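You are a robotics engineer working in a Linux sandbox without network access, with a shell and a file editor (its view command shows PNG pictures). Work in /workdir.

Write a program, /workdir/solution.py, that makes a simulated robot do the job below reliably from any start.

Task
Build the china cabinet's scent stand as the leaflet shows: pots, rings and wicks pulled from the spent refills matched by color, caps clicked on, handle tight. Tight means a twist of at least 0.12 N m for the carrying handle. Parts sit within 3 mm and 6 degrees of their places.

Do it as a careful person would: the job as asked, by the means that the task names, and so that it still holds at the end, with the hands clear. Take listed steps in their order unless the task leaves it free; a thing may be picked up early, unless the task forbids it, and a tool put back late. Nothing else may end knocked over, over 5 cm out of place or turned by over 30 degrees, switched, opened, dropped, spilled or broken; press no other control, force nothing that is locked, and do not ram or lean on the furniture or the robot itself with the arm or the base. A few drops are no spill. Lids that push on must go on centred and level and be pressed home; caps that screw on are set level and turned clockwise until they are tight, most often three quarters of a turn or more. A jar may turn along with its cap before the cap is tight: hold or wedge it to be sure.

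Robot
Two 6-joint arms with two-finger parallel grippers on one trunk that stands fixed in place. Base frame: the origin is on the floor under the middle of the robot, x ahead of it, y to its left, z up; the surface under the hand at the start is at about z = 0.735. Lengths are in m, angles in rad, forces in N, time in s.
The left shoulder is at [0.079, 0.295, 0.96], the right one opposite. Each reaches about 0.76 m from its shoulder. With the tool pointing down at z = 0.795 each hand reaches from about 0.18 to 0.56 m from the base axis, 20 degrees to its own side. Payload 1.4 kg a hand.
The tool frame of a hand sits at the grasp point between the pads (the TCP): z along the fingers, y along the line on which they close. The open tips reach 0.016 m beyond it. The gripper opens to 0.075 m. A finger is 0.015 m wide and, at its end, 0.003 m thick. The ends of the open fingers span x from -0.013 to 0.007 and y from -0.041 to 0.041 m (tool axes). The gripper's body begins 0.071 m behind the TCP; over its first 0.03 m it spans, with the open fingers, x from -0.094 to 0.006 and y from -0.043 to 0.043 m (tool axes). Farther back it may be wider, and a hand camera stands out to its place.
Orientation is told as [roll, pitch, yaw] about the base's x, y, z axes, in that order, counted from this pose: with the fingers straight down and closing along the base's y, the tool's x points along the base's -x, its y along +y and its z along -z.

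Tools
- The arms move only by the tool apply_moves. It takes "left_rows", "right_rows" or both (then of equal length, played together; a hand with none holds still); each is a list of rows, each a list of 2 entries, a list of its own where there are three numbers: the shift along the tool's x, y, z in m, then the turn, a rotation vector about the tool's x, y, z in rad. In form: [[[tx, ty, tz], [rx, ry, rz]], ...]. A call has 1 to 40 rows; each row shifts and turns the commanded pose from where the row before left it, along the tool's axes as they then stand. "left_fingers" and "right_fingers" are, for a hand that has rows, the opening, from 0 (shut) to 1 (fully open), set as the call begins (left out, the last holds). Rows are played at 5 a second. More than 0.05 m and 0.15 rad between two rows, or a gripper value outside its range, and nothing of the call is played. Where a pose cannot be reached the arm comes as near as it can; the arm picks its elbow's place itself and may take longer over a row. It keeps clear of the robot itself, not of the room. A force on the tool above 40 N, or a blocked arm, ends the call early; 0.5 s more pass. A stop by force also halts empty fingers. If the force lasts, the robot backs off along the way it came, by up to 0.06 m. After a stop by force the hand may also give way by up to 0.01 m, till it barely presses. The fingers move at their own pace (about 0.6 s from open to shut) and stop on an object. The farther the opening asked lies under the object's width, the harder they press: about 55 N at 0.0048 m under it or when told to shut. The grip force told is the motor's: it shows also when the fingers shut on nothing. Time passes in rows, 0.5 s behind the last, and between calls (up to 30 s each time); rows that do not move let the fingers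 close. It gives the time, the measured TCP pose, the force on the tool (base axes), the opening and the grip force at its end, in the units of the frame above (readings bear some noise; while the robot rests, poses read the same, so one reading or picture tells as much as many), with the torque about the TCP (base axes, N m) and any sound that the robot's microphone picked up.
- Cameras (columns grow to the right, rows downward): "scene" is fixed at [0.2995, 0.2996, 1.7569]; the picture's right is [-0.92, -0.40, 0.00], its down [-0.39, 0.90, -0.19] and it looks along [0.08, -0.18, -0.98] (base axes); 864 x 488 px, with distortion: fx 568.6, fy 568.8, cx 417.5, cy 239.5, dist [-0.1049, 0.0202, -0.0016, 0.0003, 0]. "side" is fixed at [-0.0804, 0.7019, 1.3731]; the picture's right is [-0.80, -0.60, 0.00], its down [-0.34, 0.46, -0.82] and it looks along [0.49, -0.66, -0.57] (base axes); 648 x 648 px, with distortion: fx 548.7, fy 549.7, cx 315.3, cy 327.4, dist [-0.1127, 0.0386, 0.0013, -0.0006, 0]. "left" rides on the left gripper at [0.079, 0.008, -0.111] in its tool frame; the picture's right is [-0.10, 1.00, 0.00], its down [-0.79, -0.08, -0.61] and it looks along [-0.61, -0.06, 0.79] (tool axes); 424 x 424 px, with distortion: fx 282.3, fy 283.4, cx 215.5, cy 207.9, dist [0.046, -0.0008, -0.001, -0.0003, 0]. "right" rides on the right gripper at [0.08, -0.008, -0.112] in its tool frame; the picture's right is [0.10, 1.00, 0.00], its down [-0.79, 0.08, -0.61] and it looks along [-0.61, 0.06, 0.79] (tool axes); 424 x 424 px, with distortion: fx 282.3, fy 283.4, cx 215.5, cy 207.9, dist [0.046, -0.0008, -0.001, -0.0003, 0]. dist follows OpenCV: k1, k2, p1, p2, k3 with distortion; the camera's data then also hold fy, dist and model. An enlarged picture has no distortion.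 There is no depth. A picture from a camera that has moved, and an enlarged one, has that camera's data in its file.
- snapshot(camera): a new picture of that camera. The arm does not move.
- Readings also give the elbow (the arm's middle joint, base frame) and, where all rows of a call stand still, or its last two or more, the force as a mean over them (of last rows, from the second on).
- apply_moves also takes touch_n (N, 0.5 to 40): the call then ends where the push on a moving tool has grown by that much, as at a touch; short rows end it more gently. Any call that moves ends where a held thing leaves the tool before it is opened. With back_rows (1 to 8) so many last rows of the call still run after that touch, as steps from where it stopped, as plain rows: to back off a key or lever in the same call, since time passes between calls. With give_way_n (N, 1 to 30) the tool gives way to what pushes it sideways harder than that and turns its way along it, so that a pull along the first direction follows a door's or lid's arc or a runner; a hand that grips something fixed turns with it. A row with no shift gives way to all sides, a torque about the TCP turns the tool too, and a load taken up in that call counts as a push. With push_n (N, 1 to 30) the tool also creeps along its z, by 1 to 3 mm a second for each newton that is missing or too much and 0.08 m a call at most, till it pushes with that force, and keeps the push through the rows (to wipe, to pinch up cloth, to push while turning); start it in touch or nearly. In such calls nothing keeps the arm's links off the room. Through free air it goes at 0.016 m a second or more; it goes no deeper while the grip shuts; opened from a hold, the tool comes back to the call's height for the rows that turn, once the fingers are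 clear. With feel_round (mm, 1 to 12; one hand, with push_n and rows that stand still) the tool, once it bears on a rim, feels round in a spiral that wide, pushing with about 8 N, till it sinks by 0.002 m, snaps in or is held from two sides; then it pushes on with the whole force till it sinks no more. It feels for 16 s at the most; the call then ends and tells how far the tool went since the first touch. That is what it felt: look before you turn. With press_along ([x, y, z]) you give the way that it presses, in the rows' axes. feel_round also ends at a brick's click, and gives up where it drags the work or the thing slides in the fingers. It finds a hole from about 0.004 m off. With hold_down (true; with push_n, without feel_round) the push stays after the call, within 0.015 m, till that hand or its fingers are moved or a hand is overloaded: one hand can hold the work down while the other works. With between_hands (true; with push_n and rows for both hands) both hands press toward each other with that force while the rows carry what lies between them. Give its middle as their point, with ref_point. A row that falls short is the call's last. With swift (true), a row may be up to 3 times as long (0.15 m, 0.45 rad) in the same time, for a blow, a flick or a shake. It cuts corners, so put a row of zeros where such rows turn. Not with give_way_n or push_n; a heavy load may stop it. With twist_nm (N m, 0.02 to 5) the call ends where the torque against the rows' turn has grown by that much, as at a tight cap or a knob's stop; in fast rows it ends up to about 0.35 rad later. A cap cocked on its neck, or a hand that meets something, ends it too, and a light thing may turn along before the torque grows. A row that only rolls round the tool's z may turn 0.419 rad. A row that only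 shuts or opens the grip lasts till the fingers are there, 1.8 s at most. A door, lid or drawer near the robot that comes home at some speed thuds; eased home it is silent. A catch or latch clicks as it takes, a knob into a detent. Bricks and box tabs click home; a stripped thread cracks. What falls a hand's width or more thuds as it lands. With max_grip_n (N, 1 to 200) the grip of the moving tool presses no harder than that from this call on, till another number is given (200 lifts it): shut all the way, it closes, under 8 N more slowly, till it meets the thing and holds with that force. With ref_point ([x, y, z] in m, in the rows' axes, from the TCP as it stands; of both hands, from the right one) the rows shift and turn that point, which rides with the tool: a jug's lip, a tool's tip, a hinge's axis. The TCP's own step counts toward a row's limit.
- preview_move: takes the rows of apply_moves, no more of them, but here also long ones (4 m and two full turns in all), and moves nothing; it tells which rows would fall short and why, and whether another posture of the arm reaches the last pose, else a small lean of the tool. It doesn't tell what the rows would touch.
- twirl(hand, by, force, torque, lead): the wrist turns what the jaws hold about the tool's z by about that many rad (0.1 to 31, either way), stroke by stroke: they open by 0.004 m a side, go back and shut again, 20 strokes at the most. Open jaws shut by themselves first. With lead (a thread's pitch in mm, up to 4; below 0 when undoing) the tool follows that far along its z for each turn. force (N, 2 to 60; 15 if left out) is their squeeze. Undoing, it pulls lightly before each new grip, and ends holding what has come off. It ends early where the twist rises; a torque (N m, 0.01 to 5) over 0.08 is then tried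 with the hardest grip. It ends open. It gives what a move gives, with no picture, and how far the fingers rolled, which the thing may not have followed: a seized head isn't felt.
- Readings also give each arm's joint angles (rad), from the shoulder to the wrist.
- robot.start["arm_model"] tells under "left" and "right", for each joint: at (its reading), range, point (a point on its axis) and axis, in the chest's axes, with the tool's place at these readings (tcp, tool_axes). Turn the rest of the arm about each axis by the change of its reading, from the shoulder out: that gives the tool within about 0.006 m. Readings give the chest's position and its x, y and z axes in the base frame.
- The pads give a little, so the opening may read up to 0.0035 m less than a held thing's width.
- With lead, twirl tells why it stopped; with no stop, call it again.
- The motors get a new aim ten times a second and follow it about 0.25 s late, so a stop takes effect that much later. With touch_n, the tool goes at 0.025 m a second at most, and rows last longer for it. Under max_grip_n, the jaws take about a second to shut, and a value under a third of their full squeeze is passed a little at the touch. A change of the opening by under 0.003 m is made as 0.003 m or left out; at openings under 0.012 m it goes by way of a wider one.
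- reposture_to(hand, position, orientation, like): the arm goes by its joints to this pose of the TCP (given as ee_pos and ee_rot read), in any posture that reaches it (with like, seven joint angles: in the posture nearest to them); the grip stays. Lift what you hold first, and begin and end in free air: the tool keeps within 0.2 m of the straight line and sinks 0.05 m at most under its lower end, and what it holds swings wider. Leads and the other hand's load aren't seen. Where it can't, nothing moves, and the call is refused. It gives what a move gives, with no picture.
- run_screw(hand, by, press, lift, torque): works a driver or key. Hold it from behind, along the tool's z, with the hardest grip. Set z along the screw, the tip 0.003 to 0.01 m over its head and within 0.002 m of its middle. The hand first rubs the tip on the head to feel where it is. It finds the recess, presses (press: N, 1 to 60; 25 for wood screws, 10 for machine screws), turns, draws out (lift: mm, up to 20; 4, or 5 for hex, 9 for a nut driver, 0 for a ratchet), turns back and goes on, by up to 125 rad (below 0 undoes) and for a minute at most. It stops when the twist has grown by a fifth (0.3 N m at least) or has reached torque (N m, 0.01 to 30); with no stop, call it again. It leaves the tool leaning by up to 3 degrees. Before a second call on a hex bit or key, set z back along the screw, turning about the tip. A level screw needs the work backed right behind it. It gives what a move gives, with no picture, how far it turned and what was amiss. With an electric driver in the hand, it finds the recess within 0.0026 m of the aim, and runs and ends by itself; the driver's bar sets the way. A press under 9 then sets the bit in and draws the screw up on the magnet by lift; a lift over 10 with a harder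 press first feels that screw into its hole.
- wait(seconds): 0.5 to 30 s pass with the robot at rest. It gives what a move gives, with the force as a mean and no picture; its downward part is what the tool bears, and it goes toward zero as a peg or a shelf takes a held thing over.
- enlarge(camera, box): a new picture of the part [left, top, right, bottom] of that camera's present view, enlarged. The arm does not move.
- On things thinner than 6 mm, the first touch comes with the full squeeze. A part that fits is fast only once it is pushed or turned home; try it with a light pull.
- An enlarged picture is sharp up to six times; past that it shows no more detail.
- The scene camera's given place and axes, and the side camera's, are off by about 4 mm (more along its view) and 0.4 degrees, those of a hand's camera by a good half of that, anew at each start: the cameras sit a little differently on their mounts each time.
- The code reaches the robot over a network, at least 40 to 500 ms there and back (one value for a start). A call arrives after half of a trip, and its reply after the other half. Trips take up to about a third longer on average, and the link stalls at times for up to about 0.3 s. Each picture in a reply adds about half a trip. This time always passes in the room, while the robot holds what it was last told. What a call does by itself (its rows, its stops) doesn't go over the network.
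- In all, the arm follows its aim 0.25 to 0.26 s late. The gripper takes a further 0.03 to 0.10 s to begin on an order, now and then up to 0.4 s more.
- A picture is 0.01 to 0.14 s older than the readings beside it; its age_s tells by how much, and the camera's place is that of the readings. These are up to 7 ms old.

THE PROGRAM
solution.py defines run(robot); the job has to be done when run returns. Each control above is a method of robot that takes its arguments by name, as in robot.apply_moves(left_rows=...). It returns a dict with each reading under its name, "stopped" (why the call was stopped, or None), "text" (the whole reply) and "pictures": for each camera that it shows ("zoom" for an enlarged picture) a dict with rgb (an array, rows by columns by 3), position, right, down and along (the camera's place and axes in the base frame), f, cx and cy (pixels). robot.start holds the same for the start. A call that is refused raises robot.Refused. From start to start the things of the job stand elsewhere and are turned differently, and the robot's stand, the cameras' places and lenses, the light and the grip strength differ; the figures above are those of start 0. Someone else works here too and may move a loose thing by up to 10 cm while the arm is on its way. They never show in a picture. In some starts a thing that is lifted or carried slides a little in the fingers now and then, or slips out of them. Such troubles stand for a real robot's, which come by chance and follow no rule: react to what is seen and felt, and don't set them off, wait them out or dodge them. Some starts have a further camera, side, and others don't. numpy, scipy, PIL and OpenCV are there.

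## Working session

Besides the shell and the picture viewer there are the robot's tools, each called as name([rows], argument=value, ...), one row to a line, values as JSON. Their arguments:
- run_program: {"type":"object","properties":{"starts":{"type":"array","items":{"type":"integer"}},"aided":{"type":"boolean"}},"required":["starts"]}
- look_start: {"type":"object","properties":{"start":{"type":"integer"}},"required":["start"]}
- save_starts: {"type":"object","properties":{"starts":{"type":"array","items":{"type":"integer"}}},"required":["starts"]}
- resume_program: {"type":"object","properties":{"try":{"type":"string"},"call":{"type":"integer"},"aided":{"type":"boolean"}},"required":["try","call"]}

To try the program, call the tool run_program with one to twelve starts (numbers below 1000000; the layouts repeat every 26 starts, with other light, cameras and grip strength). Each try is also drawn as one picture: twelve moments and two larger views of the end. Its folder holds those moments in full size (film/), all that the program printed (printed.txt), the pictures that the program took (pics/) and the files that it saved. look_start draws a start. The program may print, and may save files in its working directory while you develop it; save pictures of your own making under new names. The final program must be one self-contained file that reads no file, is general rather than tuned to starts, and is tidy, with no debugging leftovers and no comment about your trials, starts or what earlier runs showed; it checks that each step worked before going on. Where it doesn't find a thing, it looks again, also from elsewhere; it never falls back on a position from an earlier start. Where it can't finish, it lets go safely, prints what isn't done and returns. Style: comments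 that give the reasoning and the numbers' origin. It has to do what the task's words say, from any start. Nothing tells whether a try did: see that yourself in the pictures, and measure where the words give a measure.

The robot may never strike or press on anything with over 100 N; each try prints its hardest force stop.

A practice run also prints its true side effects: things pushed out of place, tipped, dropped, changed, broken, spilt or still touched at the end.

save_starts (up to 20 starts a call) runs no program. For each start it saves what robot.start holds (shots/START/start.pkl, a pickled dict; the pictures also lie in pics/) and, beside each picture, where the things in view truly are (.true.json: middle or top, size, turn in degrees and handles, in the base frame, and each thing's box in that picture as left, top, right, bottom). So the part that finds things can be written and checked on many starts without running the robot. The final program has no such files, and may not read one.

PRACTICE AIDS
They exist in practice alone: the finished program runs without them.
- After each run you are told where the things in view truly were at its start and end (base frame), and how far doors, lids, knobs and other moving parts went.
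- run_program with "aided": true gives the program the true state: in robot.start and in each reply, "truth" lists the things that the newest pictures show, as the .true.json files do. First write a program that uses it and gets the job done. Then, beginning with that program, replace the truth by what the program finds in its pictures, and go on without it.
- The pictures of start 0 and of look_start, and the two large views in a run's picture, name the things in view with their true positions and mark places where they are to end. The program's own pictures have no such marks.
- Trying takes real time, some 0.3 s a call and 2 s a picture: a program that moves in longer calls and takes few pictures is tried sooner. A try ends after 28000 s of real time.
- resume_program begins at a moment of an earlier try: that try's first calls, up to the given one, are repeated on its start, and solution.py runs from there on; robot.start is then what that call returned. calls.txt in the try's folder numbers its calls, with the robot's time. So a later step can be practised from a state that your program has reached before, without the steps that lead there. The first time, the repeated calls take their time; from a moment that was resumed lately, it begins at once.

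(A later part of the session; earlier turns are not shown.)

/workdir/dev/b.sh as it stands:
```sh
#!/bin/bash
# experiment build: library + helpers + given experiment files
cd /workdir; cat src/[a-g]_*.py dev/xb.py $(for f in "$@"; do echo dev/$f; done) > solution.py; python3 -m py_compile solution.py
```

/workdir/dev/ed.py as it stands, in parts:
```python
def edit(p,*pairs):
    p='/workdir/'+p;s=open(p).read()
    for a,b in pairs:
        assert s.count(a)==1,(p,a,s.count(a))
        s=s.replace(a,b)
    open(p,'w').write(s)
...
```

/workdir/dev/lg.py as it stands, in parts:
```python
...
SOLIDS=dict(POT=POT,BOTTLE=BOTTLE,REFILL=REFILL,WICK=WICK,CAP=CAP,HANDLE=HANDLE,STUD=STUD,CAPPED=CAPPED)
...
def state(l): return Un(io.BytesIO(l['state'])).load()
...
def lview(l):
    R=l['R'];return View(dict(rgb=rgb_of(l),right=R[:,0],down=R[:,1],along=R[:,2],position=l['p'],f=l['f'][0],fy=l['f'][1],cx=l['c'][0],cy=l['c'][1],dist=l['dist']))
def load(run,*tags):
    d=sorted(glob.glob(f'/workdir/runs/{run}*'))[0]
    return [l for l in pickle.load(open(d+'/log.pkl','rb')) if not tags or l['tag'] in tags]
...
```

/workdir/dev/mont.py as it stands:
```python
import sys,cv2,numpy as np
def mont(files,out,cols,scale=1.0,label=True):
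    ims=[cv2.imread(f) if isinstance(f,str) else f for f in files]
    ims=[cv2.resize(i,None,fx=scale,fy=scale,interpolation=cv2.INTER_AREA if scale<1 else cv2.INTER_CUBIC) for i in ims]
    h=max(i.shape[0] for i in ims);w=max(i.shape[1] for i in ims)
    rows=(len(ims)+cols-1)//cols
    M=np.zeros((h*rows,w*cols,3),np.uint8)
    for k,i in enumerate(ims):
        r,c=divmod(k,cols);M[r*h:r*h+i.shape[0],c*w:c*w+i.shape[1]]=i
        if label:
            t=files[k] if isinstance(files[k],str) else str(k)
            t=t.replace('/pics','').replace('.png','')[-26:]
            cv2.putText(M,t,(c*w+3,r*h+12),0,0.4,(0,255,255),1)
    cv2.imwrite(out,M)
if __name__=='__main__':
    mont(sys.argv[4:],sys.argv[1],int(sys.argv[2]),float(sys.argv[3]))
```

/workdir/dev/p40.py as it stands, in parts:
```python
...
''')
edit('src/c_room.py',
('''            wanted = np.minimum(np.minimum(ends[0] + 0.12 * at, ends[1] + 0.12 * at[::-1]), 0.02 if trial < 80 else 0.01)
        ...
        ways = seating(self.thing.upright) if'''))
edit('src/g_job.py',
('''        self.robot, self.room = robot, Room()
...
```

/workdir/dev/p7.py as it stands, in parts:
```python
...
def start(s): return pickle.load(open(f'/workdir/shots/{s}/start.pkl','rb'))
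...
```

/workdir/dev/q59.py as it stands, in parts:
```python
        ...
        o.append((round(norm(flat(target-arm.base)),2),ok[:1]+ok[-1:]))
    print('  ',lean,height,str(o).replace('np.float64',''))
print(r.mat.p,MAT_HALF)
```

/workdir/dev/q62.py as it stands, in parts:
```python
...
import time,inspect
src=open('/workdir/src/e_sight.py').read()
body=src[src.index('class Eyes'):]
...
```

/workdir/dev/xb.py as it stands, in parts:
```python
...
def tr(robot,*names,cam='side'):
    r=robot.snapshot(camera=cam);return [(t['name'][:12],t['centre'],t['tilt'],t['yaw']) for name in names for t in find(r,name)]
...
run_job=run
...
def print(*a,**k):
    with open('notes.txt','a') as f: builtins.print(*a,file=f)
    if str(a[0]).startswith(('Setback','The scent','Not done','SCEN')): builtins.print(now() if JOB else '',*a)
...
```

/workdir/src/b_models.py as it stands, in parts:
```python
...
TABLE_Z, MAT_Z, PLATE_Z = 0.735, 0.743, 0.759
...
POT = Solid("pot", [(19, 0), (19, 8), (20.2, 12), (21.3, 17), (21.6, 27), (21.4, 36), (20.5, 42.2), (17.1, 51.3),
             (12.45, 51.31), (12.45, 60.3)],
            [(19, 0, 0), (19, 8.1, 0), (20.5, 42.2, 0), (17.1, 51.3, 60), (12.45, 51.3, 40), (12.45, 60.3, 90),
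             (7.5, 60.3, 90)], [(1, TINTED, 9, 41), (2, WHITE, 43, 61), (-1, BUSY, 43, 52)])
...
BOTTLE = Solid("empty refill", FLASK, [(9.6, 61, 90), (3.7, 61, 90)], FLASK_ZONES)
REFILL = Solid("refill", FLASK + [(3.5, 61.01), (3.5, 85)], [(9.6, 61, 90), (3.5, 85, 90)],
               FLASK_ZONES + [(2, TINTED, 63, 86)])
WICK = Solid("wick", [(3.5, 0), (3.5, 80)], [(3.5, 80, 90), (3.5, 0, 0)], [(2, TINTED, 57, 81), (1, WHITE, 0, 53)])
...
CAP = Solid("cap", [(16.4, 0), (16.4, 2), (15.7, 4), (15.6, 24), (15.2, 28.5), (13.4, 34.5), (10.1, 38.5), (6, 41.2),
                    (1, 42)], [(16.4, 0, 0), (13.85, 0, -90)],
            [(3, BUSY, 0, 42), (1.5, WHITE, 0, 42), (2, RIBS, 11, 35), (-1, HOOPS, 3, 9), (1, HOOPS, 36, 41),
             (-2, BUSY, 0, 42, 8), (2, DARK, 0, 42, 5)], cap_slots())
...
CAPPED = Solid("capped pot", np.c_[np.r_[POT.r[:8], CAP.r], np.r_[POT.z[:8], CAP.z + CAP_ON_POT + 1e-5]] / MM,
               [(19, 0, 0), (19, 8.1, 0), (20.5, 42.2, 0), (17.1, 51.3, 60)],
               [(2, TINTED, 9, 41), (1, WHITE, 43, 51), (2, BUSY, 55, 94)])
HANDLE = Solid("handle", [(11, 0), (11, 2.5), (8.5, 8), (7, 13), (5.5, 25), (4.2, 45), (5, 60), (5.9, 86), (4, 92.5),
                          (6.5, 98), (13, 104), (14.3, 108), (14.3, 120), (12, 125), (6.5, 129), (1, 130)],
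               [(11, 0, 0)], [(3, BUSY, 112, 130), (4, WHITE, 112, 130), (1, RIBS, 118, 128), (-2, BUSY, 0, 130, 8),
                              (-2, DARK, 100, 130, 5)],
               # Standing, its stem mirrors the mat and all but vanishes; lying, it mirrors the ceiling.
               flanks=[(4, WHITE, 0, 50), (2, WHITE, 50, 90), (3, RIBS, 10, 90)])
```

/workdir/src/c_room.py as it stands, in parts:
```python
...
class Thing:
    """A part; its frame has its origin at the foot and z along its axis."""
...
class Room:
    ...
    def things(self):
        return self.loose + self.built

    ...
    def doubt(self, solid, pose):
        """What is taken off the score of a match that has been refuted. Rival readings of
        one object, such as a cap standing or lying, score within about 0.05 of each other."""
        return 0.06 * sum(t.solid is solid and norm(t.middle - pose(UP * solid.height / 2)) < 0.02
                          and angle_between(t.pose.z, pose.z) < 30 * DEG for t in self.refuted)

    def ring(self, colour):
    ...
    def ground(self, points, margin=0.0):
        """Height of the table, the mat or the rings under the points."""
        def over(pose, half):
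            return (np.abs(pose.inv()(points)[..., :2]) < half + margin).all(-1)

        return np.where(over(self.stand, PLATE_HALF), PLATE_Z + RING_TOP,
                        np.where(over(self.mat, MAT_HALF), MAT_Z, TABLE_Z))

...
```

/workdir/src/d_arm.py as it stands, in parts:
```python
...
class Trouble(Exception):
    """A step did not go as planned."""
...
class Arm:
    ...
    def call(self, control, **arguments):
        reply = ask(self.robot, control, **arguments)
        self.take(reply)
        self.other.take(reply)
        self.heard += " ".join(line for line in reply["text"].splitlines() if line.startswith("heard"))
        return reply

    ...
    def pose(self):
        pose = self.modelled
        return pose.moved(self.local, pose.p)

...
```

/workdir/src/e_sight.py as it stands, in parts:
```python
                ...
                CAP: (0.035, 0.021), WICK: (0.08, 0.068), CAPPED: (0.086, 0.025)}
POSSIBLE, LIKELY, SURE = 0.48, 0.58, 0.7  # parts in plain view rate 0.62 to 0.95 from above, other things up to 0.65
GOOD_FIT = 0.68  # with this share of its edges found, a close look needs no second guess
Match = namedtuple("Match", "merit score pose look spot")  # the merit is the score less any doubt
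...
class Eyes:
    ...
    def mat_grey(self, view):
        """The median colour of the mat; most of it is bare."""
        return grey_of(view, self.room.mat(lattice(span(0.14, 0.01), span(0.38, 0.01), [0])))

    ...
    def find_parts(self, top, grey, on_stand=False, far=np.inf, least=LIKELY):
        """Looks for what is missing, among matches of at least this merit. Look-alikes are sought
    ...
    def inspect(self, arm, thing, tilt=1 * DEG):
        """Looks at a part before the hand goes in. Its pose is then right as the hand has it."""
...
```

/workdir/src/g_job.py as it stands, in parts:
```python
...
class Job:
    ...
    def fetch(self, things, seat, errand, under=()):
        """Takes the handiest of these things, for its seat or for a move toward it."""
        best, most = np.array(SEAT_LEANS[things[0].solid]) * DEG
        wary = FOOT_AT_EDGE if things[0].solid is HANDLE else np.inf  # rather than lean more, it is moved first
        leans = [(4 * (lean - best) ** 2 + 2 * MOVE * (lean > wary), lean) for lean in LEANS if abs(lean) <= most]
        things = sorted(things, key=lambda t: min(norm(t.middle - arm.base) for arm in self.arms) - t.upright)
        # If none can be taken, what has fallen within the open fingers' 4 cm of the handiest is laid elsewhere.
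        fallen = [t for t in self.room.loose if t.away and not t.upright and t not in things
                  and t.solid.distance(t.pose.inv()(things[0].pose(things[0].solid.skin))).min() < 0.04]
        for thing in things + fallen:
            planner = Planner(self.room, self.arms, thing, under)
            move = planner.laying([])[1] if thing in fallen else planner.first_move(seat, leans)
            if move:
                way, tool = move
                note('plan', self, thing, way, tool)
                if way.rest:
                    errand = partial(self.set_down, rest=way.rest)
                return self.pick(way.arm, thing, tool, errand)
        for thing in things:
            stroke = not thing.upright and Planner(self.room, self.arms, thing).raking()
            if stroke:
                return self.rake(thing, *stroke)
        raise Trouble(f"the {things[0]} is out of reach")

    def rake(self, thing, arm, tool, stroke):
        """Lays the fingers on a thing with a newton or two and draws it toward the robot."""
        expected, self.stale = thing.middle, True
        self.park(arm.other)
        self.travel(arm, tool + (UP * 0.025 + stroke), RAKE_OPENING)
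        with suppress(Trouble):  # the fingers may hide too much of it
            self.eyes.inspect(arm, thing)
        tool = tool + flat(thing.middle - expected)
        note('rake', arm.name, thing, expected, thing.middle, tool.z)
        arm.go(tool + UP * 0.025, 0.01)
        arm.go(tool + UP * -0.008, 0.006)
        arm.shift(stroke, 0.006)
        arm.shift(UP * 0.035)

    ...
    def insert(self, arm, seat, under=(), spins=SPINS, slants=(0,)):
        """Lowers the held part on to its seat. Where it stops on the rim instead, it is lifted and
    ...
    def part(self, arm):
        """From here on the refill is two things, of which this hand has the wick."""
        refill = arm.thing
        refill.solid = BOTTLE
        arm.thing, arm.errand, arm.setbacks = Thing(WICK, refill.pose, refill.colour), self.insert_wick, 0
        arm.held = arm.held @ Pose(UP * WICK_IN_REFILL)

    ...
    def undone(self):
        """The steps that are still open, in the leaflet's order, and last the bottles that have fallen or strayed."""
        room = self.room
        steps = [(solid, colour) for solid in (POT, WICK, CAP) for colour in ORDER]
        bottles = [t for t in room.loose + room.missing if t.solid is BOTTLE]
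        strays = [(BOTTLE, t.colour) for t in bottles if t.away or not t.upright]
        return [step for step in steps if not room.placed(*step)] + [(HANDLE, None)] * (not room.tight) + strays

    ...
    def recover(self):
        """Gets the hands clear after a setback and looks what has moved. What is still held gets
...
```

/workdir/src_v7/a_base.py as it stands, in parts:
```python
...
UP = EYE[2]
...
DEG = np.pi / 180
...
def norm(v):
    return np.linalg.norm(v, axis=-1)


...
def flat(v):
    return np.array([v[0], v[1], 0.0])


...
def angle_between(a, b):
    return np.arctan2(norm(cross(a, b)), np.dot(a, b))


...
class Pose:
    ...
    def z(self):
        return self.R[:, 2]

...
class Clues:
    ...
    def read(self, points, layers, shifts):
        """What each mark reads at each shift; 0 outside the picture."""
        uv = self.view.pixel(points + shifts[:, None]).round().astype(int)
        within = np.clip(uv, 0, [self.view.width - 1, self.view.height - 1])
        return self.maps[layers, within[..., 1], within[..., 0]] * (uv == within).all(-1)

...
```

```bash
cd /workdir; grep -n "" runs/056_start7/notes.txt | sed -n 8,45p | cut -c1-220; echo; grep -n "" runs/056_start14/notes.txt | sed -n 5,50p | cut -c1-220; sed -n 50,64p runs/056_start14/calls.txt
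```

```text
8:[  44 t  103 r  174 c  32] search left [0.5461 0.0504 0.743 ] ['cap']
9:[  46 t  106 r  178 c  33] search left [0.3661 0.0505 0.743 ] ['cap']
10:[  48 t  110 r  186 c  35] search left [0.5463 0.2504 0.743 ] []
11:[  48 t  110 r  186 c  36] plan yellow pot left cost 0.0 at [ 0.3176 -0.0116  0.7732] rest None
12:[  51 t  118 r  192 c  36]   close left yellow pot  score 0.84 share 0.82/222 moved [2.4 3.3 2.8] [-0.7  0.2  0. ] no truth
13:[  55 t  124 r  200 c  36] clasp left yellow pot lean 20 w 0.0413
14:[  58 t  129 r  210 c  36]   stand left moved [-0.3 -3.  -0.4]
15:[  59 t  129 r  212 c  37]   close left yellow pot held score 0.86 share 0.79/196 moved [ 0.1 -0.1  1.1] [-0.5 -0.   0. ] no truth
16:[  61 t  131 r  215 c  37]   stand left moved [ 0.4  0.1 -0.5]
17:[  65 t  136 r  221 c  37] above left yellow pot lean 20 miss [-0.2  0.1 11.4]
18:[  69 t  139 r  226 c  37] lowered yellow pot height 0.9 miss [ 1.4 -0.2]
19:[  72 t  142 r  230 c  37]   stand left moved [-0.2  1.1 -0.6]
20:[  73 t  142 r  231 c  37]   close left yellow pot  score 0.87 share 0.77/222 moved [0.5 0.1 0.3] [-0.2 -0.5  0. ] no truth
21:[  73 t  142 r  231 c  37] left yellow pot off seat [ 0.8 -0.   0.3]
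22:[  79 t  147 r  241 c  39] check stand share 0.72/512 [ 0.1 -0. ] -0.1
23:[  84 t  147 r  304 c  62] survey loose 11 built 1 missing ['cap']
24:[  87 t  180 r  321 c  64] search left [0.5463 0.2504 0.743 ] []
25:[  87 t  180 r  322 c  64] plan purple pot left cost 0.0 at [0.3348 0.3108 0.7732] rest None
26:[  90 t  186 r  327 c  65]   close left purple pot  score 0.85 share 0.84/223 moved [2.1 2.1 2.3] [ 0.4 -0.3 -0. ] no truth
27:[  93 t  191 r  333 c  65] clasp left purple pot lean 20 w 0.0418
28:[  94 t  193 r  336 c  65] STOP left [ 0.026   0.056   2.47    0.241  -0.0432 -0.164 ] 4 [ 0.0244  0.0472  2.4723  0.243  -0.0414 -0.1667] ['stopped in row 4 (left hand): the held thing left the tool; the commanded po
29:Setback: the left arm stopped: stopped in row 4 (left hand): the held thing left the tool; the commanded pose is now the measured one.
30:[ 104 t  201 r  354 c  66] check stand share 0.73/513 [ 0.1 -0. ] -0.1
31:[ 109 t  201 r  419 c  85] survey loose 10 built 1 missing ['cap']
32:[ 111 t  230 r  444 c  86]   stand left moved [0.7 0.3 0.3]
33:[ 112 t  230 r  447 c  86]   close left purple pot held score 0.30 share 0.26/164 moved [-6.6  2.9 -8.3] [ 4.4  9.2 -0. ] no truth
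34:Setback: the purple pot has shifted in the fingers.
35:[ 122 t  242 r  475 c  88] check stand share 0.72/513 [0.1 0. ] -0.1
36:[ 127 t  242 r  519 c 106] survey loose 10 built 1 missing ['cap']
37:[ 129 t  271 r  537 c 107]   close left purple pot held score 0.21 share 0.27/145 moved [ 0.2 -0.5  1.3] [0.2 1.9 0. ] no truth
38:[ 133 t  280 r  559 c 107] down left purple pot [ 0.4378 -0.0024  0.743 ]
39:[ 139 t  284 r  573 c 108] check stand share 0.71/513 [0.  0.1] -0.2
40:[ 144 t  284 r  629 c 128] survey loose 11 built 1 missing ['cap']
41:[ 147 t  313 r  644 c 130] search left [0.5463 0.2504 0.743 ] []
42:[ 147 t  313 r  645 c 130] plan purple pot left cost 0.0 at [0.4838 0.1097 0.7892] rest None
43:[ 150 t  319 r  650 c 130]   close left purple pot  score 0.32 share 0.21/223 moved [-1.1  0.9 -1. ] [-0.3  0.2 -0. ] no truth
44:[ 151 t  319 r  655 c 133]   close left purple pot  score 0.36 share 0.24/223 moved [ 5.2  3.6 -0.4] [-0.5 17.8 -0. ] no truth
45:Setback: the purple pot is not where it was.

5:[  37 t   81 r  152 c  29] cal right 6 err deg [ 0.8 -0.4  0.  -0.2  2.1 -5.6] shift [-1.6  3.5  0.3]
6:[  39 t   84 r  158 c  31] search right [ 0.3576 -0.2032  0.743 ] ['cap', 'cap']
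7:[  41 t   88 r  163 c  32] search right [ 0.5376 -0.2015  0.743 ] ['cap', 'cap']
8:[  43 t   92 r  167 c  33] search right [ 0.3557 -0.0032  0.743 ] ['cap', 'cap']
9:[  45 t   95 r  174 c  35] search right [ 0.5357 -0.0015  0.743 ] ['cap', 'cap']
10:[  48 t  105 r  186 c  37] search left [0.3539 0.1968 0.743 ] ['cap', 'cap']
11:[  50 t  109 r  196 c  40] search left [0.5339 0.1985 0.743 ] []
12:[  50 t  109 r  196 c  40] plan yellow pot left cost 0.0 at [ 0.365  -0.0262  0.7732] rest None
13:[  53 t  117 r  203 c  41]   close left yellow pot  score 0.82 share 0.80/224 moved [1.4 0.2 3.2] [-0.5 -0.1  0. ] no truth
14:[  58 t  123 r  209 c  41] clasp left yellow pot lean 20 w 0.0417
15:[  61 t  128 r  219 c  41]   stand left moved [-0.  -1.5  0.3]
16:[  62 t  128 r  221 c  42]   close left yellow pot held score 0.38 share 0.27/207 moved [-7.   2.8 -4.5] [-0.5 -2.3  0. ] no truth
17:Setback: the yellow pot has shifted in the fingers.
18:[  72 t  138 r  245 c  43] check stand share 0.89/359 [ 0. -0.] -0.0
19:[  77 t  138 r  315 c  69] survey loose 10 built 0 missing ['cap', 'cap']
20:[  79 t  173 r  342 c  69]   stand left moved [ 0.4  0.5 -0.6]
21:[  80 t  173 r  344 c  70]   close left yellow pot held score 0.43 share 0.30/204 moved [-3.9 -0.3 -9.7] [ 0.5 -2.2  0.1] no truth
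22:Setback: the yellow pot has shifted in the fingers.
23:[  90 t  183 r  366 c  71] check stand share 0.88/359 [ 0. -0.] 0.0
24:[  95 t  183 r  436 c  96] survey loose 10 built 0 missing ['cap', 'cap']
25:[  97 t  216 r  464 c  96]   close left yellow pot held score 0.41 share 0.28/204 moved [-4.   3.7 -7.3] [-1.3 -1.7  0. ] no truth
26:[  99 t  222 r  478 c  96] STOP left [-0.89    0.679   1.813   0.298   0.0138  0.007 ] 10 [-0.8916  0.6972  1.8315  0.3498  0.0132  0.0046] ['stopped in row 9 (left hand): the held thing left the tool; the commanded p
27:Setback: the left arm stopped: stopped in row 9 (left hand): the held thing left the tool; the commanded pose is now the measured one.
28:[ 109 t  232 r  502 c  98] check stand share 0.89/359 [-0.  0.] 0.0
29:[ 114 t  232 r  549 c 119] survey loose 10 built 0 missing ['cap', 'cap']
30:[ 116 t  262 r  577 c 119]   close left yellow pot held score 0.45 share 0.22/145 moved [ 0.4 -1.2  2.2] [-0.6 -1.4  0. ] no truth
31:[ 120 t  267 r  585 c 119] down left yellow pot [ 0.3255 -0.0227  0.743 ]
32:[ 126 t  272 r  594 c 120] check stand share 0.89/359 [-0. -0.] 0.0
33:[ 131 t  272 r  652 c 150] survey loose 11 built 0 missing ['cap', 'cap']
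34:[ 134 t  308 r  679 c 155] search left [0.532  0.3985 0.743 ] ['cap']
35:[ 136 t  316 r  687 c 157] search left [0.5339 0.1985 0.743 ] []
36:[ 136 t  316 r  689 c 158] plan yellow pot right cost 1.8 at [ 0.3048 -0.0012  0.7646] rest [ 0.3852 -0.0224  0.7771]
37:[ 140 t  332 r  702 c 159]   close right yellow pot  score 0.73 share 0.79/211 moved [-5.6  2.2 -2.2] [-0.1 -0.1 -1.9] no truth
38:[ 144 t  337 r  709 c 159] clasp right yellow pot lean 50 w 0.0411
39:[ 147 t  344 r  723 c 159]   close right yellow pot held score 0.77 share 0.87/153 moved [-0.8  0.3  0.1] [-0.1  0.2 -0. ] no truth
40:[ 151 t  349 r  732 c 159] down right yellow pot [ 0.3863 -0.0214  0.743 ]
41:[ 157 t  356 r  743 c 160] check stand share 0.90/359 [-0. -0.] -0.0
42:[ 162 t  356 r  801 c 193] survey loose 11 built 0 missing ['cap', 'cap']
43:[ 164 t  395 r  819 c 196] search left [0.5339 0.1985 0.743 ] []
44:[ 164 t  395 r  819 c 196] plan yellow pot left cost 0.0 at [ 0.3899 -0.0253  0.7732] rest None
45:[ 167 t  402 r  825 c 196]   close left yellow pot  score 0.78 share 0.80/223 moved [-0.  -0.7  2.9] [-0.4 -0.2  0. ] no truth
46:[ 170 t  406 r  829 c 196] clasp left yellow pot lean 20 w 0.0408
47:[ 173 t  411 r  837 c 196]   stand left moved [ 0.2  1.2 -1.3]
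48:[ 174 t  411 r  839 c 197]   close left yellow pot held score 0.82 share 0.78/189 moved [0.1 0.1 0.5] [-0.   0.1  0. ] no truth
49:[ 176 t  413 r  843 c 197]   stand left moved [-0.2 -0.6  1. ]
50:[ 182 t  418 r  847 c 197] above left yellow pot lean 20 miss [-0.5  0.4 12. ]
50 109.5 s snapshot
51 114.0 s apply_moves
52 117.2 s apply_moves
53 117.3 s enlarge
54 118.6 s apply_moves
55 119.8 s apply_moves
56 120.6 s apply_moves
57 121.4 s apply_moves
58 123.0 s apply_moves
59 124.9 s apply_moves
60 128.2 s apply_moves
61 128.3 s snapshot
62 128.6 s enlarge
63 130.3 s wait
64 131.4 s apply_moves
```

```bash
cd /workdir; cat > dev/q68.py <<'E'
exec(open('/workdir/dev/lg.py').read())
C={}
for run,n,t in (('056_start7',111,192.7),('056_start14',61,128.2)):
    l=[l for l in load(run,'stand') if l['n']==n][0];C[run]=(t,l['state'])
pickle.dump(C,open('/workdir/tmp/resumes2.pkl','wb'))
E
python3 dev/q68.py
cat > dev/e40.py <<'E'
def restored(robot):
    class U2(pickle.Unpickler):
        def persistent_load(s,k): return SOLIDS.get(k)
        def find_class(s,m,n):
            if n in globals() and not m.startswith(('numpy','builtins','copyreg','collections','scipy')): return globals()[n]
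            return super().find_class(m,n)
    C=pickle.load(open('/workdir/tmp/resumes2.pkl','rb'))
    key=min(C,key=lambda k:abs(C[k][0]-robot.start['t']));print('SCEN from',key,C[key][0],robot.start['t'])
    eyes=U2(io.BytesIO(C[key][1])).load()[0]
    job=Job.__new__(Job);job.arms=eyes.arms;job.room=eyes.room;job.eyes=eyes;job.robot=robot;JOB[:]=[job]
    eyes.robot=robot;job.stale=True;job.trying=job.seat=None
    for a in job.arms: a.robot=robot;a.grasp=0.0417
    job.arms[0].call('wait',seconds=.5)
    for a in job.arms:
        if a.thing: a.aim=a.read;a.errand=job.seat_pot;a.setbacks=0;a.local=np.zeros(6)
    return job
def main(robot):
    global Job
    job=restored(robot);n=len(job.undone());LIMIT[:]=[260,3000]
    job.recover()
    real=Job;adv=real.advance
    def advance(j):
        if len(j.undone())<n: print('SCEN done',tr(robot,'pot',cam='scene'));return False
        return adv(j)
    real.advance=advance
    class Job:
        clasp=real.clasp
        def __new__(c,r): return job
    run_job(robot)
E
dev/b.sh e40.py
```

```text
(no output)
```

resume_program(try="056_start7", call=94, aided=true)

```text
start 7: the program ran to its end; ended at 255 s after 39 calls; force stops 0; side effects: none; picture: runs/057_start7/film.png
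truly, at the start (base frame, m): yellow scent pot middle [0.315, -0.011, 0.773], turned 31.0 degrees; yellow wick middle [0.365, 0.382, 0.788], turned -99.0 degrees; purple scent pot middle [0.33, 0.305, 0.773], turned -142.0 degrees; purple wick middle [0.365, -0.088, 0.788], turned -93.0 degrees; red scent pot middle [0.493, 0.027, 0.773], turned 48.0 degrees; red wick middle [0.44, 0.477, 0.788], turned -87.0 degrees; green scent pot middle [0.461, 0.294, 0.773], turned -13.0 degrees; green wick middle [0.44, -0.183, 0.788], turned -81.0 degrees; pierced cap middle [0.605, 0.332, 0.759], turned 93.0 degrees; pierced cap middle [0.553, 0.099, 0.759], turned 170.0 degrees; pierced cap middle [0.516, 0.349, 0.759], turned 180.0 degrees; pierced cap middle [0.651, -0.002, 0.751], turned 61.0 degrees; carrying handle middle [0.565, 0.147, 0.808], turned 0.0 degrees; lilac refill bottle middle [0.365, -0.088, 0.773], turned -93.0 degrees; pine refill bottle middle [0.44, -0.183, 0.773], turned -81.0 degrees; lemon refill bottle middle [0.365, 0.382, 0.773], turned -99.0 degrees
truly, at the end (base frame, m): yellow scent pot middle [0.474, 0.19, 0.789], turned 67.0 degrees; yellow wick middle [0.365, 0.382, 0.788], turned -99.0 degrees; purple scent pot middle [0.474, 0.104, 0.789], turned 171.0 degrees; purple wick middle [0.365, -0.088, 0.788], turned -93.0 degrees; red scent pot middle [0.493, 0.027, 0.773], turned 48.0 degrees; red wick middle [0.44, 0.477, 0.788], turned -87.0 degrees; green scent pot middle [0.461, 0.294, 0.773], turned -13.0 degrees; green wick middle [0.44, -0.183, 0.788], turned -81.0 degrees; pierced cap middle [0.599, 0.332, 0.759], turned -179.0 degrees; pierced cap middle [0.552, 0.093, 0.759], turned -101.0 degrees; pierced cap middle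 [0.516, 0.348, 0.759], turned -96.0 degrees; pierced cap middle [0.651, -0.002, 0.751], turned 61.0 degrees; carrying handle middle [0.565, 0.147, 0.808], turned 0.0 degrees; marble scent stand middle [0.43, 0.147, 0.758], turned -90.0 degrees; grey baize board middle [0.45, 0.147, 0.745], turned -90.0 degrees; lilac refill bottle middle [0.365, -0.088, 0.773], turned -93.0 degrees
 SCEN from 056_start7 192.7 192.7
[  39 t  253 r  238 c  18] SCEN done [('yellow scent', [0.474, 0.19, 0.789], 0, 67.0), ('purple scent', [0.474, 0.104, 0.789], 0, 171.0), ('red scent po', [0.493, 0.027, 0.773], 0, 48.0), ('green scent ', [0.461, 0.294, 0.773], 0, -13.0)]
[  39 t  253 r  238 c  18] The scent stand is built.
```

resume_program(try="056_start14", call=60, aided=true)

```text
start 14: the program ran to its end; ended at 190 s after 41 calls; force stops 0; side effects: none; picture: runs/058_start14/film.png
truly, at the start (base frame, m): yellow scent pot middle [0.37, -0.026, 0.773], turned 139.0 degrees; yellow wick middle [0.365, 0.332, 0.788], turned -99.0 degrees; purple scent pot middle [0.306, 0.221, 0.773], turned 152.0 degrees; purple wick middle [0.365, -0.138, 0.788], turned -93.0 degrees; red scent pot middle [0.493, -0.016, 0.773], turned 8.0 degrees; red wick middle [0.44, 0.427, 0.788], turned -87.0 degrees; green scent pot middle [0.476, 0.256, 0.773], turned 48.0 degrees; green wick middle [0.44, -0.233, 0.788], turned -81.0 degrees; pierced cap middle [0.602, 0.213, 0.759], turned -96.0 degrees; pierced cap middle [0.573, -0.011, 0.759], turned -146.0 degrees; pierced cap middle [0.522, 0.335, 0.759], turned -148.0 degrees; pierced cap middle [0.604, -0.093, 0.759], turned 116.0 degrees; carrying handle middle [0.565, 0.097, 0.808], turned 0.0 degrees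; lilac refill bottle middle [0.365, -0.138, 0.773], turned -93.0 degrees; lemon refill bottle middle [0.365, 0.332, 0.773], turned -99.0 degrees; marble scent stand middle [0.43, 0.097, 0.758], turned -90.0 degrees
truly, at the end (base frame, m): yellow scent pot middle [0.473, 0.14, 0.789], turned 171.0 degrees; yellow wick middle [0.365, 0.332, 0.788], turned -99.0 degrees; purple scent pot middle [0.306, 0.221, 0.773], turned 152.0 degrees; purple wick middle [0.365, -0.138, 0.788], turned -93.0 degrees; red scent pot middle [0.493, -0.016, 0.773], turned 8.0 degrees; red wick middle [0.44, 0.427, 0.788], turned -87.0 degrees; green scent pot middle [0.476, 0.256, 0.773], turned 48.0 degrees; green wick middle [0.44, -0.233, 0.788], turned -81.0 degrees; pierced cap middle [0.602, 0.213, 0.759], turned -96.0 degrees; pierced cap middle [0.573, -0.011, 0.759], turned -146.0 degrees; pierced cap middle [0.522, 0.335, 0.759], turned -148.0 degrees; pierced cap middle [0.604, -0.094, 0.759], turned 116.0 degrees; carrying handle middle [0.565, 0.097, 0.808], turned 0.0 degrees; marble scent stand middle [0.43, 0.097, 0.758], turned -90.0 degrees; grey baize board middle [0.45, 0.097, 0.745], turned -90.0 degrees; lemon refill bottle middle [0.365, 0.332, 0.773], turned -99.0 degrees
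 SCEN from 056_start14 128.2 128.2
[  41 t  189 r  191 c  19] SCEN done [('yellow scent', [0.473, 0.14, 0.789], 0, 171.0), ('purple scent', [0.306, 0.221, 0.773], 0, 152.0), ('red scent po', [0.493, -0.016, 0.773], 0, 8.0), ('green scent ', [0.476, 0.256, 0.773], 0, 48.0)]
[  41 t  189 r  191 c  19] The scent stand is built.
```

```bash
cd /workdir; cut -c1-230 runs/057_start7/notes.txt; echo; cut -c1-230 runs/058_start14/notes.txt
```

```text
SCEN from 056_start7 192.7 192.7
[   6 t  199 r  156 c   1]   close left purple pot held score 0.75 share 0.87/205 moved [-5.2 -1.2 -4.4] [ 0.8 -0.4 -0.1] est-true [6.1 7.3 1.4] tilt 1.0/1 yaw -72/-154.0
[   6 t  199 r  156 c   1] dangling [('left', array([0.0251, 0.0007, 0.0666]), array([-0.327 , -0.0123, -0.945 ]))] [True, False]
[   8 t  203 r  163 c   2]   close left purple pot held score 0.82 share 0.86/205 moved [ 0.1 -0.  -0.1] [-0.   0.1 -0. ] est-true [3.7 2.6 0.9] tilt 0.6/1 yaw -38/159.0
[  12 t  209 r  171 c   2] down left purple pot [0.3967 0.0302 0.743 ]
[  18 t  214 r  180 c   3] check stand share 0.72/513 [0. 0.] -0.1
[  18 t  214 r  192 c  16] survey loose 12 built 1 missing []
[  18 t  214 r  193 c  16] plan purple pot left cost 0.0 at [0.3986 0.032  0.7732] rest None
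[  21 t  235 r  206 c  16]   close left purple pot  score 0.80 share 0.82/224 moved [-1.5 -1.3  1.5] [-0.6 -0.2  0. ] est-true [4.1 2.8 1.7] tilt 0.7/0 yaw 105/159.0
[  24 t  240 r  211 c  16] clasp left purple pot lean 20 w 0.0408
[  27 t  244 r  219 c  16]   stand left moved [ 0.1 -0.3 -0.6]
[  28 t  244 r  221 c  17]   close left purple pot held score 0.85 share 0.80/198 moved [-1.   0.5 -0.1] [-0.4  0.2  0. ] est-true [ 5.1  4.8 -0.2] tilt 0.5/1 yaw 48/171.0
[  30 t  246 r  224 c  17]   stand left moved [0.5 0.7 0.1]
[  30 t  246 r  224 c  17] above left purple pot lean 20 miss [ 0.4 -0.2 12.3]
[  34 t  251 r  231 c  17] lowered purple pot height 0.3 miss [ 1.4 -0.1]
[  37 t  253 r  235 c  17]   stand left moved [-0.   0.5 -0.5]
[  38 t  253 r  236 c  18]   close left purple pot  score 0.82 share 0.71/224 moved [ 0.6 -0.2  0.4] [-0.2 -0.4  0. ] est-true [4.8 4.6 0.6] tilt 0.4/0 yaw 150/171.0
[  38 t  253 r  236 c  18] left purple pot off seat [ 0.8 -0.3  0.4]
SCEN done [('yellow scent', [0.474, 0.19, 0.789], 0, 67.0), ('purple scent', [0.474, 0.104, 0.789], 0, 171.0), ('red scent po', [0.493, 0.027, 0.773], 0, 48.0), ('green scent ', [0.461, 0.294, 0.773], 0, -13.0)]
The scent stand is built.

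SCEN from 056_start14 128.2 128.2
[   6 t  133 r  112 c   1]   close left yellow pot held score 0.74 share 0.82/213 moved [-5.5  2.6 -2.7] [3.2 6.9 0. ] est-true [-5.5  1.8  1.2] tilt 8.8/9 yaw -24/171.0
[   6 t  133 r  112 c   1] dangling [('left', array([0.03  , 0.0003, 0.0535]), array([-0.4562, -0.0029, -0.8899]))] [True, False]
[   8 t  137 r  118 c   2]   close left yellow pot held score 0.83 share 0.82/217 moved [-0.  -0.  -0.1] [-0. -0.  0.] est-true [-4.3 -0.9  3.3] tilt 1.5/2 yaw -39/146.0
[  12 t  143 r  126 c   2] down left yellow pot [ 0.326  -0.0251  0.743 ]
[  18 t  148 r  135 c   3] check stand share 0.89/359 [-0. -0.] 0.0
[  18 t  148 r  150 c  18] survey loose 13 built 0 missing []
[  18 t  148 r  150 c  18] plan yellow pot left cost 0.0 at [ 0.3258 -0.0243  0.7732] rest None
[  21 t  171 r  165 c  18]   close left yellow pot  score 0.81 share 0.80/226 moved [ 0.9 -0.9  3.7] [-0.5 -0.1  0. ] est-true [-4.3 -1.2  3.9] tilt 0.5/0 yaw 105/146.0
[  26 t  176 r  170 c  18] clasp left yellow pot lean 20 w 0.0408
[  29 t  181 r  178 c  19]   stand left moved [-0.3 -0.9 -0.1]
[  30 t  181 r  179 c  19]   close left yellow pot held score 0.84 share 0.78/195 moved [-0.4  0.4  0.7] [-0.3  0.3  0. ] est-true [-6.1  1.5  1.7] tilt 1.4/1 yaw -16/171.0
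[  32 t  183 r  181 c  19]   stand left moved [ 0.2  0.7 -0.3]
[  32 t  183 r  181 c  19] above left yellow pot lean 19 miss [ 0.1  0.6 12.1]
[  36 t  187 r  187 c  19] lowered yellow pot height 0.9 miss [ 0.2 -0.2]
[  39 t  189 r  189 c  19]   stand left moved [ 0.3 -0.5 -1. ]
[  40 t  189 r  190 c  19]   close left yellow pot  score 0.83 share 0.68/223 moved [0.  0.2 0.7] [-0.2 -0.4  0. ] est-true [-6.2  1.6  0.8] tilt 0.4/0 yaw 149/171.0
[  40 t  189 r  190 c  19] left yellow pot off seat [0.2 0.1 0.7]
SCEN done [('yellow scent', [0.473, 0.14, 0.789], 0, 171.0), ('purple scent', [0.306, 0.221, 0.773], 0, 152.0), ('red scent po', [0.493, -0.016, 0.773], 0, 8.0), ('green scent ', [0.476, 0.256, 0.773], 0, 48.0)]
The scent stand is built.
```

```bash
cd /workdir; cat > dev/q69.py <<'E'
# true and false scores in logged scene surveys
exec(open('/workdir/dev/lg.py').read())
F=[]
def note(tag,*a):
    if tag=='found': F.append(a)
D=sorted(d for d in glob.glob('/workdir/runs/05[34]*') if os.path.exists(d+'/log.pkl'))
rng=np.random.default_rng(int(sys.argv[1]));out=[]
for d in D[int(sys.argv[1])::2]:
    L=[l for l in load(os.path.basename(d),'top') if l['p'][2]>1.2]
    for i in sorted({0,*rng.choice(len(L),3)}):
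        l=L[i];eyes,=state(l);v=lview(l);room=eyes.room
        grey=eyes.mat_grey(v);F.clear();eyes.find_parts(v,grey)
        true=[(s.name,p.z[2]>.9,round(sc,2)) for s,sc,p in F]
        left=len(room.missing);false=[]
        if not left:
            loose=list(room.loose)
            for solid in (POT,REFILL,BOTTLE,WICK,CAP,HANDLE,CAPPED):
                t=Thing(solid,None,'red');t.away=True;room.missing=[t];room.loose=list(loose);F.clear()
                eyes.find_parts(v,grey,True,least=.4)
                for s,sc,p in F[:1]:
                    m=p(UP*s.height/2);where='stand' if norm(flat(m-room.stand.p))<.1 else 'mat' if room.ground(m)==MAT_Z else 'table'
                    false.append((s.name,p.z[2]>.9,round(sc,2),where,tuple(m.round(2))))
        out.append((os.path.basename(d),l['n'],left,true,false));print(os.path.basename(d),l['n'],left,[f for f in false if f[2]>.58],flush=True)
        pickle.dump(out,open(f'/workdir/tmp/q69_{sys.argv[1]}.pkl','wb'))
E
export OMP_NUM_THREADS=1; (timeout 560 python3 dev/q69.py 0 > tmp/q69_0.txt 2>&1 &) ; timeout 560 python3 dev/q69.py 1 > tmp/q69_1.txt 2>&1; cat tmp/q69_?.txt | sed 's/np.float64//g; s/np.//g' | cut -c1-330
```

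```text
053_start272 7 0 [('pot', True_, (0.64), 'stand', ((0.34), (0.04), (0.79))), ('refill', False_, (0.63), 'table', ((0.48), (0.53), (0.76))), ('empty refill', False_, (0.62), 'table', ((0.48), (0.52), (0.76))), ('wick', False_, (0.67), 'stand', ((0.4), (-0.06), (0.77))), ('handle', False_, (0.63), 'table', ((0.57), (-0.25), (0.75)
053_start272 483 0 [('refill', False_, (0.63), 'table', ((0.48), (0.53), (0.76))), ('empty refill', False_, (0.63), 'table', ((0.48), (0.52), (0.76))), ('handle', False_, (0.62), 'table', ((0.57), (-0.25), (0.75)))]
053_start272 552 0 [('refill', False_, (0.63), 'table', ((0.48), (0.53), (0.76))), ('empty refill', False_, (0.62), 'table', ((0.48), (0.52), (0.76))), ('handle', False_, (0.62), 'table', ((0.57), (-0.25), (0.75)))]
053_start272 641 0 [('refill', False_, (0.63), 'table', ((0.48), (0.53), (0.76))), ('empty refill', False_, (0.62), 'table', ((0.48), (0.52), (0.76))), ('handle', False_, (0.62), 'table', ((0.57), (-0.25), (0.75)))]
053_start274 7 0 [('pot', True_, (0.65), 'stand', ((0.46), (0.14), (0.79))), ('refill', False_, (0.69), 'table', ((0.65), (0.55), (0.76))), ('empty refill', False_, (0.64), 'table', ((0.64), (0.56), (0.76))), ('wick', False_, (0.68), 'stand', ((0.5), (0.12), (0.77)))]
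053_start274 215 0 [('refill', False_, (0.69), 'table', ((0.65), (0.55), (0.76))), ('empty refill', False_, (0.66), 'table', ((0.64), (0.24), (0.76)))]
053_start274 278 0 [('refill', False_, (0.67), 'table', ((0.65), (0.55), (0.76))), ('empty refill', False_, (0.65), 'table', ((0.64), (0.24), (0.76)))]
053_start276 7 0 [('pot', True_, (0.65), 'stand', ((0.38), (0.11), (0.79))), ('wick', False_, (0.69), 'stand', ((0.44), (0.08), (0.77)))]
053_start276 60 0 [('pot', True_, (0.65), 'stand', ((0.38), (0.11), (0.79))), ('wick', False_, (0.69), 'stand', ((0.44), (0.08), (0.77)))]
053_start276 131 0 [('pot', True_, (0.65), 'stand', ((0.38), (0.11), (0.79))), ('wick', False_, (0.65), 'stand', ((0.41), (0.08), (0.77)))]
053_start278 7 0 [('pot', True_, (0.63), 'stand', ((0.4), (0.05), (0.79))), ('wick', False_, (0.66), 'stand', ((0.41), (-0.07), (0.77)))]
053_start278 574 0 []
053_start278 642 0 []
053_start278 718 0 []
053_start280 7 0 [('pot', True_, (0.65), 'stand', ((0.43), (0.09), (0.79))), ('refill', False_, (0.68), 'table', ((0.6), (0.53), (0.76))), ('empty refill', False_, (0.63), 'table', ((0.59), (0.55), (0.76))), ('wick', False_, (0.66), 'stand', ((0.5), (-0.02), (0.77)))]
053_start273 7 0 [('pot', True_, (0.64), 'stand', ((0.49), (-0.01), (0.79))), ('refill', False_, (0.64), 'table', ((0.74), (0.49), (0.76))), ('empty refill', False_, (0.69), 'table', ((0.64), (0.56), (0.76))), ('wick', False_, (0.69), 'stand', ((0.55), (0.11), (0.77)))]
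053_start273 535 0 [('refill', False_, (0.66), 'table', ((0.74), (0.49), (0.76))), ('empty refill', False_, (0.7), 'table', ((0.64), (0.56), (0.76)))]
053_start273 556 0 [('refill', False_, (0.65), 'table', ((0.76), (0.5), (0.76))), ('empty refill', False_, (0.7), 'table', ((0.64), (0.56), (0.76)))]
053_start273 701 0 [('refill', False_, (0.65), 'table', ((0.76), (0.5), (0.76))), ('empty refill', False_, (0.7), 'table', ((0.64), (0.56), (0.76)))]
053_start275 9 0 [('pot', True_, (0.62), 'stand', ((0.44), (0.09), (0.79))), ('refill', False_, (0.6), 'table', ((0.67), (0.5), (0.76))), ('wick', False_, (0.66), 'stand', ((0.49), (-0.03), (0.77)))]
053_start275 139 0 [('pot', True_, (0.62), 'stand', ((0.44), (0.09), (0.79))), ('refill', False_, (0.59), 'table', ((0.67), (0.5), (0.76))), ('empty refill', False_, (0.59), 'table', ((0.59), (0.55), (0.76))), ('wick', False_, (0.65), 'stand', ((0.46), (-0.03), (0.77))), ('handle', False_, (0.59), 'stand', ((0.47), (-0.03), (0.7
053_start275 910 0 [('refill', False_, (0.6), 'table', ((0.67), (0.5), (0.76))), ('empty refill', False_, (0.59), 'table', ((0.59), (0.55), (0.76))), ('handle', True_, (0.6), 'stand', ((0.55), (-0.01), (0.81)))]
053_start277 7 0 [('pot', True_, (0.62), 'stand', ((0.38), (0.13), (0.79))), ('refill', False_, (0.67), 'table', ((0.55), (0.59), (0.76))), ('empty refill', False_, (0.64), 'table', ((0.63), (0.56), (0.76))), ('wick', False_, (0.7), 'stand', ((0.49), (0.11), (0.77))), ('handle', False_, (0.66), 'table', ((0.69), (0.05), (0.75)))
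053_start277 190 0 [('refill', False_, (0.69), 'table', ((0.54), (0.58), (0.76))), ('empty refill', False_, (0.6), 'stand', ((0.48), (0.15), (0.79)))]
053_start277 655 0 [('refill', False_, (0.69), 'table', ((0.55), (0.58), (0.76))), ('empty refill', False_, (0.63), 'table', ((0.53), (0.61), (0.76)))]
053_start277 707 0 [('refill', False_, (0.67), 'table', ((0.54), (0.58), (0.76))), ('empty refill', False_, (0.64), 'table', ((0.63), (0.56), (0.76))), ('handle', False_, (0.66), 'table', ((0.69), (0.05), (0.75)))]
053_start279 7 0 [('pot', True_, (0.64), 'stand', ((0.43), (0.13), (0.79))), ('refill', False_, (0.65), 'table', ((0.6), (0.58), (0.76))), ('wick', False_, (0.68), 'stand', ((0.5), (0.16), (0.77)))]
053_start279 416 0 [('refill', False_, (0.65), 'table', ((0.6), (0.58), (0.76)))]
```

```bash
cd /workdir; tail -n 2 tmp/q69_?.txt | cut -c1-200; cat > dev/q70.py <<'E'
import pickle,collections,numpy as np
O=pickle.load(open('/workdir/tmp/q69_0.pkl','rb'))+pickle.load(open('/workdir/tmp/q69_1.pkl','rb'))
T=collections.defaultdict(list);F=collections.defaultdict(list)
for run,n,left,true,false in O:
    for k,u,s in true: T[k,bool(u)].append(s)
    for k,u,s,w,m in false: F[k,bool(u),w].append(s)
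print(len(O))
for k in sorted(T): print('true',k,len(T[k]),np.percentile(T[k],[0,5,25,50]).round(2))
for k in sorted(F): print('false',k,len(F[k]),np.percentile(F[k],[50,90,100]).round(2))
E
python3 dev/q70.py
```

```text
==> tmp/q69_0.txt <==
053_start278 718 0 []
053_start280 7 0 [('pot', np.True_, np.float64(0.65), 'stand', (np.float64(0.43), np.float64(0.09), np.float64(0.79))), ('refill', np.False_, np.float64(0.68), 'table', (np.float64(0.6), np.float64(0.

==> tmp/q69_1.txt <==
053_start279 7 0 [('pot', np.True_, np.float64(0.64), 'stand', (np.float64(0.43), np.float64(0.13), np.float64(0.79))), ('refill', np.False_, np.float64(0.65), 'table', (np.float64(0.6), np.float64(0.
053_start279 416 0 [('refill', np.False_, np.float64(0.65), 'table', (np.float64(0.6), np.float64(0.58), np.float64(0.76)))]
28
true ('cap', False) 80 [0.7  0.73 0.77 0.79]
true ('cap', True) 1 [0.66 0.66 0.66 0.66]
true ('empty refill', True) 56 [0.82 0.84 0.86 0.87]
true ('handle', True) 29 [0.6  0.72 0.76 0.79]
true ('pot', False) 1 [0.79 0.79 0.79 0.79]
true ('pot', True) 43 [0.6  0.8  0.84 0.85]
true ('refill', True) 55 [0.84 0.86 0.88 0.89]
false ('cap', False, 'stand') 19 [0.47 0.51 0.52]
false ('cap', False, 'table') 5 [0.45 0.46 0.46]
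false ('cap', True, 'stand') 1 [0.51 0.51 0.51]
false ('capped pot', False, 'stand') 4 [0.42 0.48 0.5 ]
false ('capped pot', False, 'table') 2 [0.42 0.43 0.43]
false ('capped pot', True, 'stand') 12 [0.52 0.56 0.58]
false ('empty refill', False, 'stand') 4 [0.56 0.59 0.6 ]
false ('empty refill', False, 'table') 23 [0.63 0.7  0.7 ]
false ('empty refill', True, 'stand') 1 [0.55 0.55 0.55]
false ('handle', False, 'stand') 12 [0.56 0.58 0.59]
false ('handle', False, 'table') 12 [0.6  0.66 0.66]
false ('handle', True, 'stand') 2 [0.58 0.6  0.6 ]
false ('pot', False, 'stand') 2 [0.48 0.49 0.49]
false ('pot', False, 'table') 4 [0.44 0.45 0.45]
false ('pot', True, 'stand') 15 [0.64 0.65 0.65]
false ('pot', True, 'table') 4 [0.45 0.45 0.45]
false ('refill', False, 'table') 28 [0.64 0.69 0.69]
false ('wick', False, 'stand') 12 [0.68 0.69 0.7 ]
false ('wick', False, 'table') 16 [0.52 0.56 0.57]
```

```bash
cd /workdir; python3 - <<'E'
import sys;sys.path.insert(0,'dev')
from ed import edit
edit('src/c_room.py',
('''        """What is taken off the score of a match that has been refuted. Rival readings of
        one object, such as a cap standing or lying, score within about 0.05 of each other."""
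        return 0.06 * sum(t.solid is solid and norm(t.middle - pose(UP * solid.height / 2)) < 0.02
                          and angle_between(t.pose.z, pose.z) < 30 * DEG for t in self.refuted)
''','''        """What is taken off a match's score: 0.06 each time it has been refuted, since rival readings of one
        object differ by less; twice that where the rings, or things beside the mat, can pass for the part."""
        middle = pose(UP * solid.height / 2)
        cluttered = self.ground(middle) > MAT_Z or self.ground(middle) < MAT_Z and pose.z[2] < 0.9
        refuted = [t for t in self.refuted if t.solid is solid and norm(t.middle - middle) < 0.02
                   and angle_between(t.pose.z, pose.z) < 30 * DEG]
        return 0.06 * len(refuted) + 0.12 * (cluttered and solid is not CAP)
'''))
edit('src/e_sight.py',
('''POSSIBLE, LIKELY, SURE = 0.48, 0.58, 0.7  # parts in plain view rate 0.62 to 0.95 from above, other things up to 0.65
''','''POSSIBLE, LIKELY, SURE = 0.43, 0.58, 0.7  # parts in plain view rate 0.62 to 0.95 from above, other things up to 0.7
'''))
edit('src/g_job.py',
('''        raise Trouble(f"the {things[0]} is out of reach")
''','''        self.room.refuted.append(copy.copy(things[0]))  # it may be something else that lies there
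        raise Trouble(f"the {things[0]} is out of reach")
'''),
('''        with suppress(Trouble):  # the fingers may hide too much of it
            self.eyes.inspect(arm, thing)
''','''        with suppress(Trouble if thing.solid is CAP else ()):  # the fingers may hide too much of a cap
            self.eyes.inspect(arm, thing)
'''))
E
grep -n "MAT_HALF\b" src/*.py | head -3; grep -n "^MAT_Z\|^TABLE_Z\|PLATE_Z =" src/*.py; python3 -c "
from contextlib import suppress
try:
    with suppress(()): raise ValueError
except ValueError: print('ok passes')"; cat dev/q12.py
```

```text
src/b_models.py:6:MAT_HALF = np.array([0.16, 0.40])
src/b_models.py:47:    return border(*(np.r_[MAT_HALF * corner, 0] for corner in corners), spacing=0.025)
src/c_room.py:164:                        np.where(over(self.mat, MAT_HALF), MAT_Z, TABLE_Z))
src/b_models.py:4:TABLE_Z, MAT_Z, PLATE_Z = 0.735, 0.743, 0.759
ok passes
exec(open('/workdir/dev/q7.py').read().split("if __name__")[0])
SOL=dict(POT=POT,BOTTLE=BOTTLE,REFILL=REFILL,WICK=WICK,CAP=CAP,HANDLE=HANDLE)
sname=lambda s:[k for k,v in SOL.items() if v is s][0]
N=[]
def note(tag,*a):
    if tag=='found': N.append((sname(a[0]),a[1]))
OUT={}
for s in (map(int,sys.argv[1:]) if sys.argv[1:] else range(26)):
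    v=lview(over(s));g,room=room_for(s);e=Eyes(None,room,[__import__("types").SimpleNamespace(base=np.array([.06,y,.96])) for y in (.3,-.3)]);t0=time.time();N.clear();e.find_parts(v,e.mat_grey(v));off=offset(s,room);T=truths(s);bad=[];worst=0
    for t in room.loose:
        key={POT:f'{t.colour} scent',REFILL:f'{t.colour} wick',CAP:'cap',HANDLE:'handle'}[t.solid]
        d,m=min(((norm((t.middle-off-m['centre'])[:2]),m) for m in T if key in m['name']),key=lambda x:x[0]);worst=max(worst,d)
        if d>0.008 or t.upright!=(m['tilt']<45): bad.append((key,round(d*1e3),t.upright))
    print(s,round(time.time()-t0,1),'missing',[sname(t.solid) for t in room.missing],bad,round(worst*1e3,1),[(n[0],round(float(x),2)) for n,x in N[8:]])
    OUT[s]=[(sname(t.solid),t.colour,t.pose.p,t.pose.R) for t in room.loose]
if len(OUT)==26: pickle.dump(OUT,open('/workdir/dev/parts.pkl','wb'))
```

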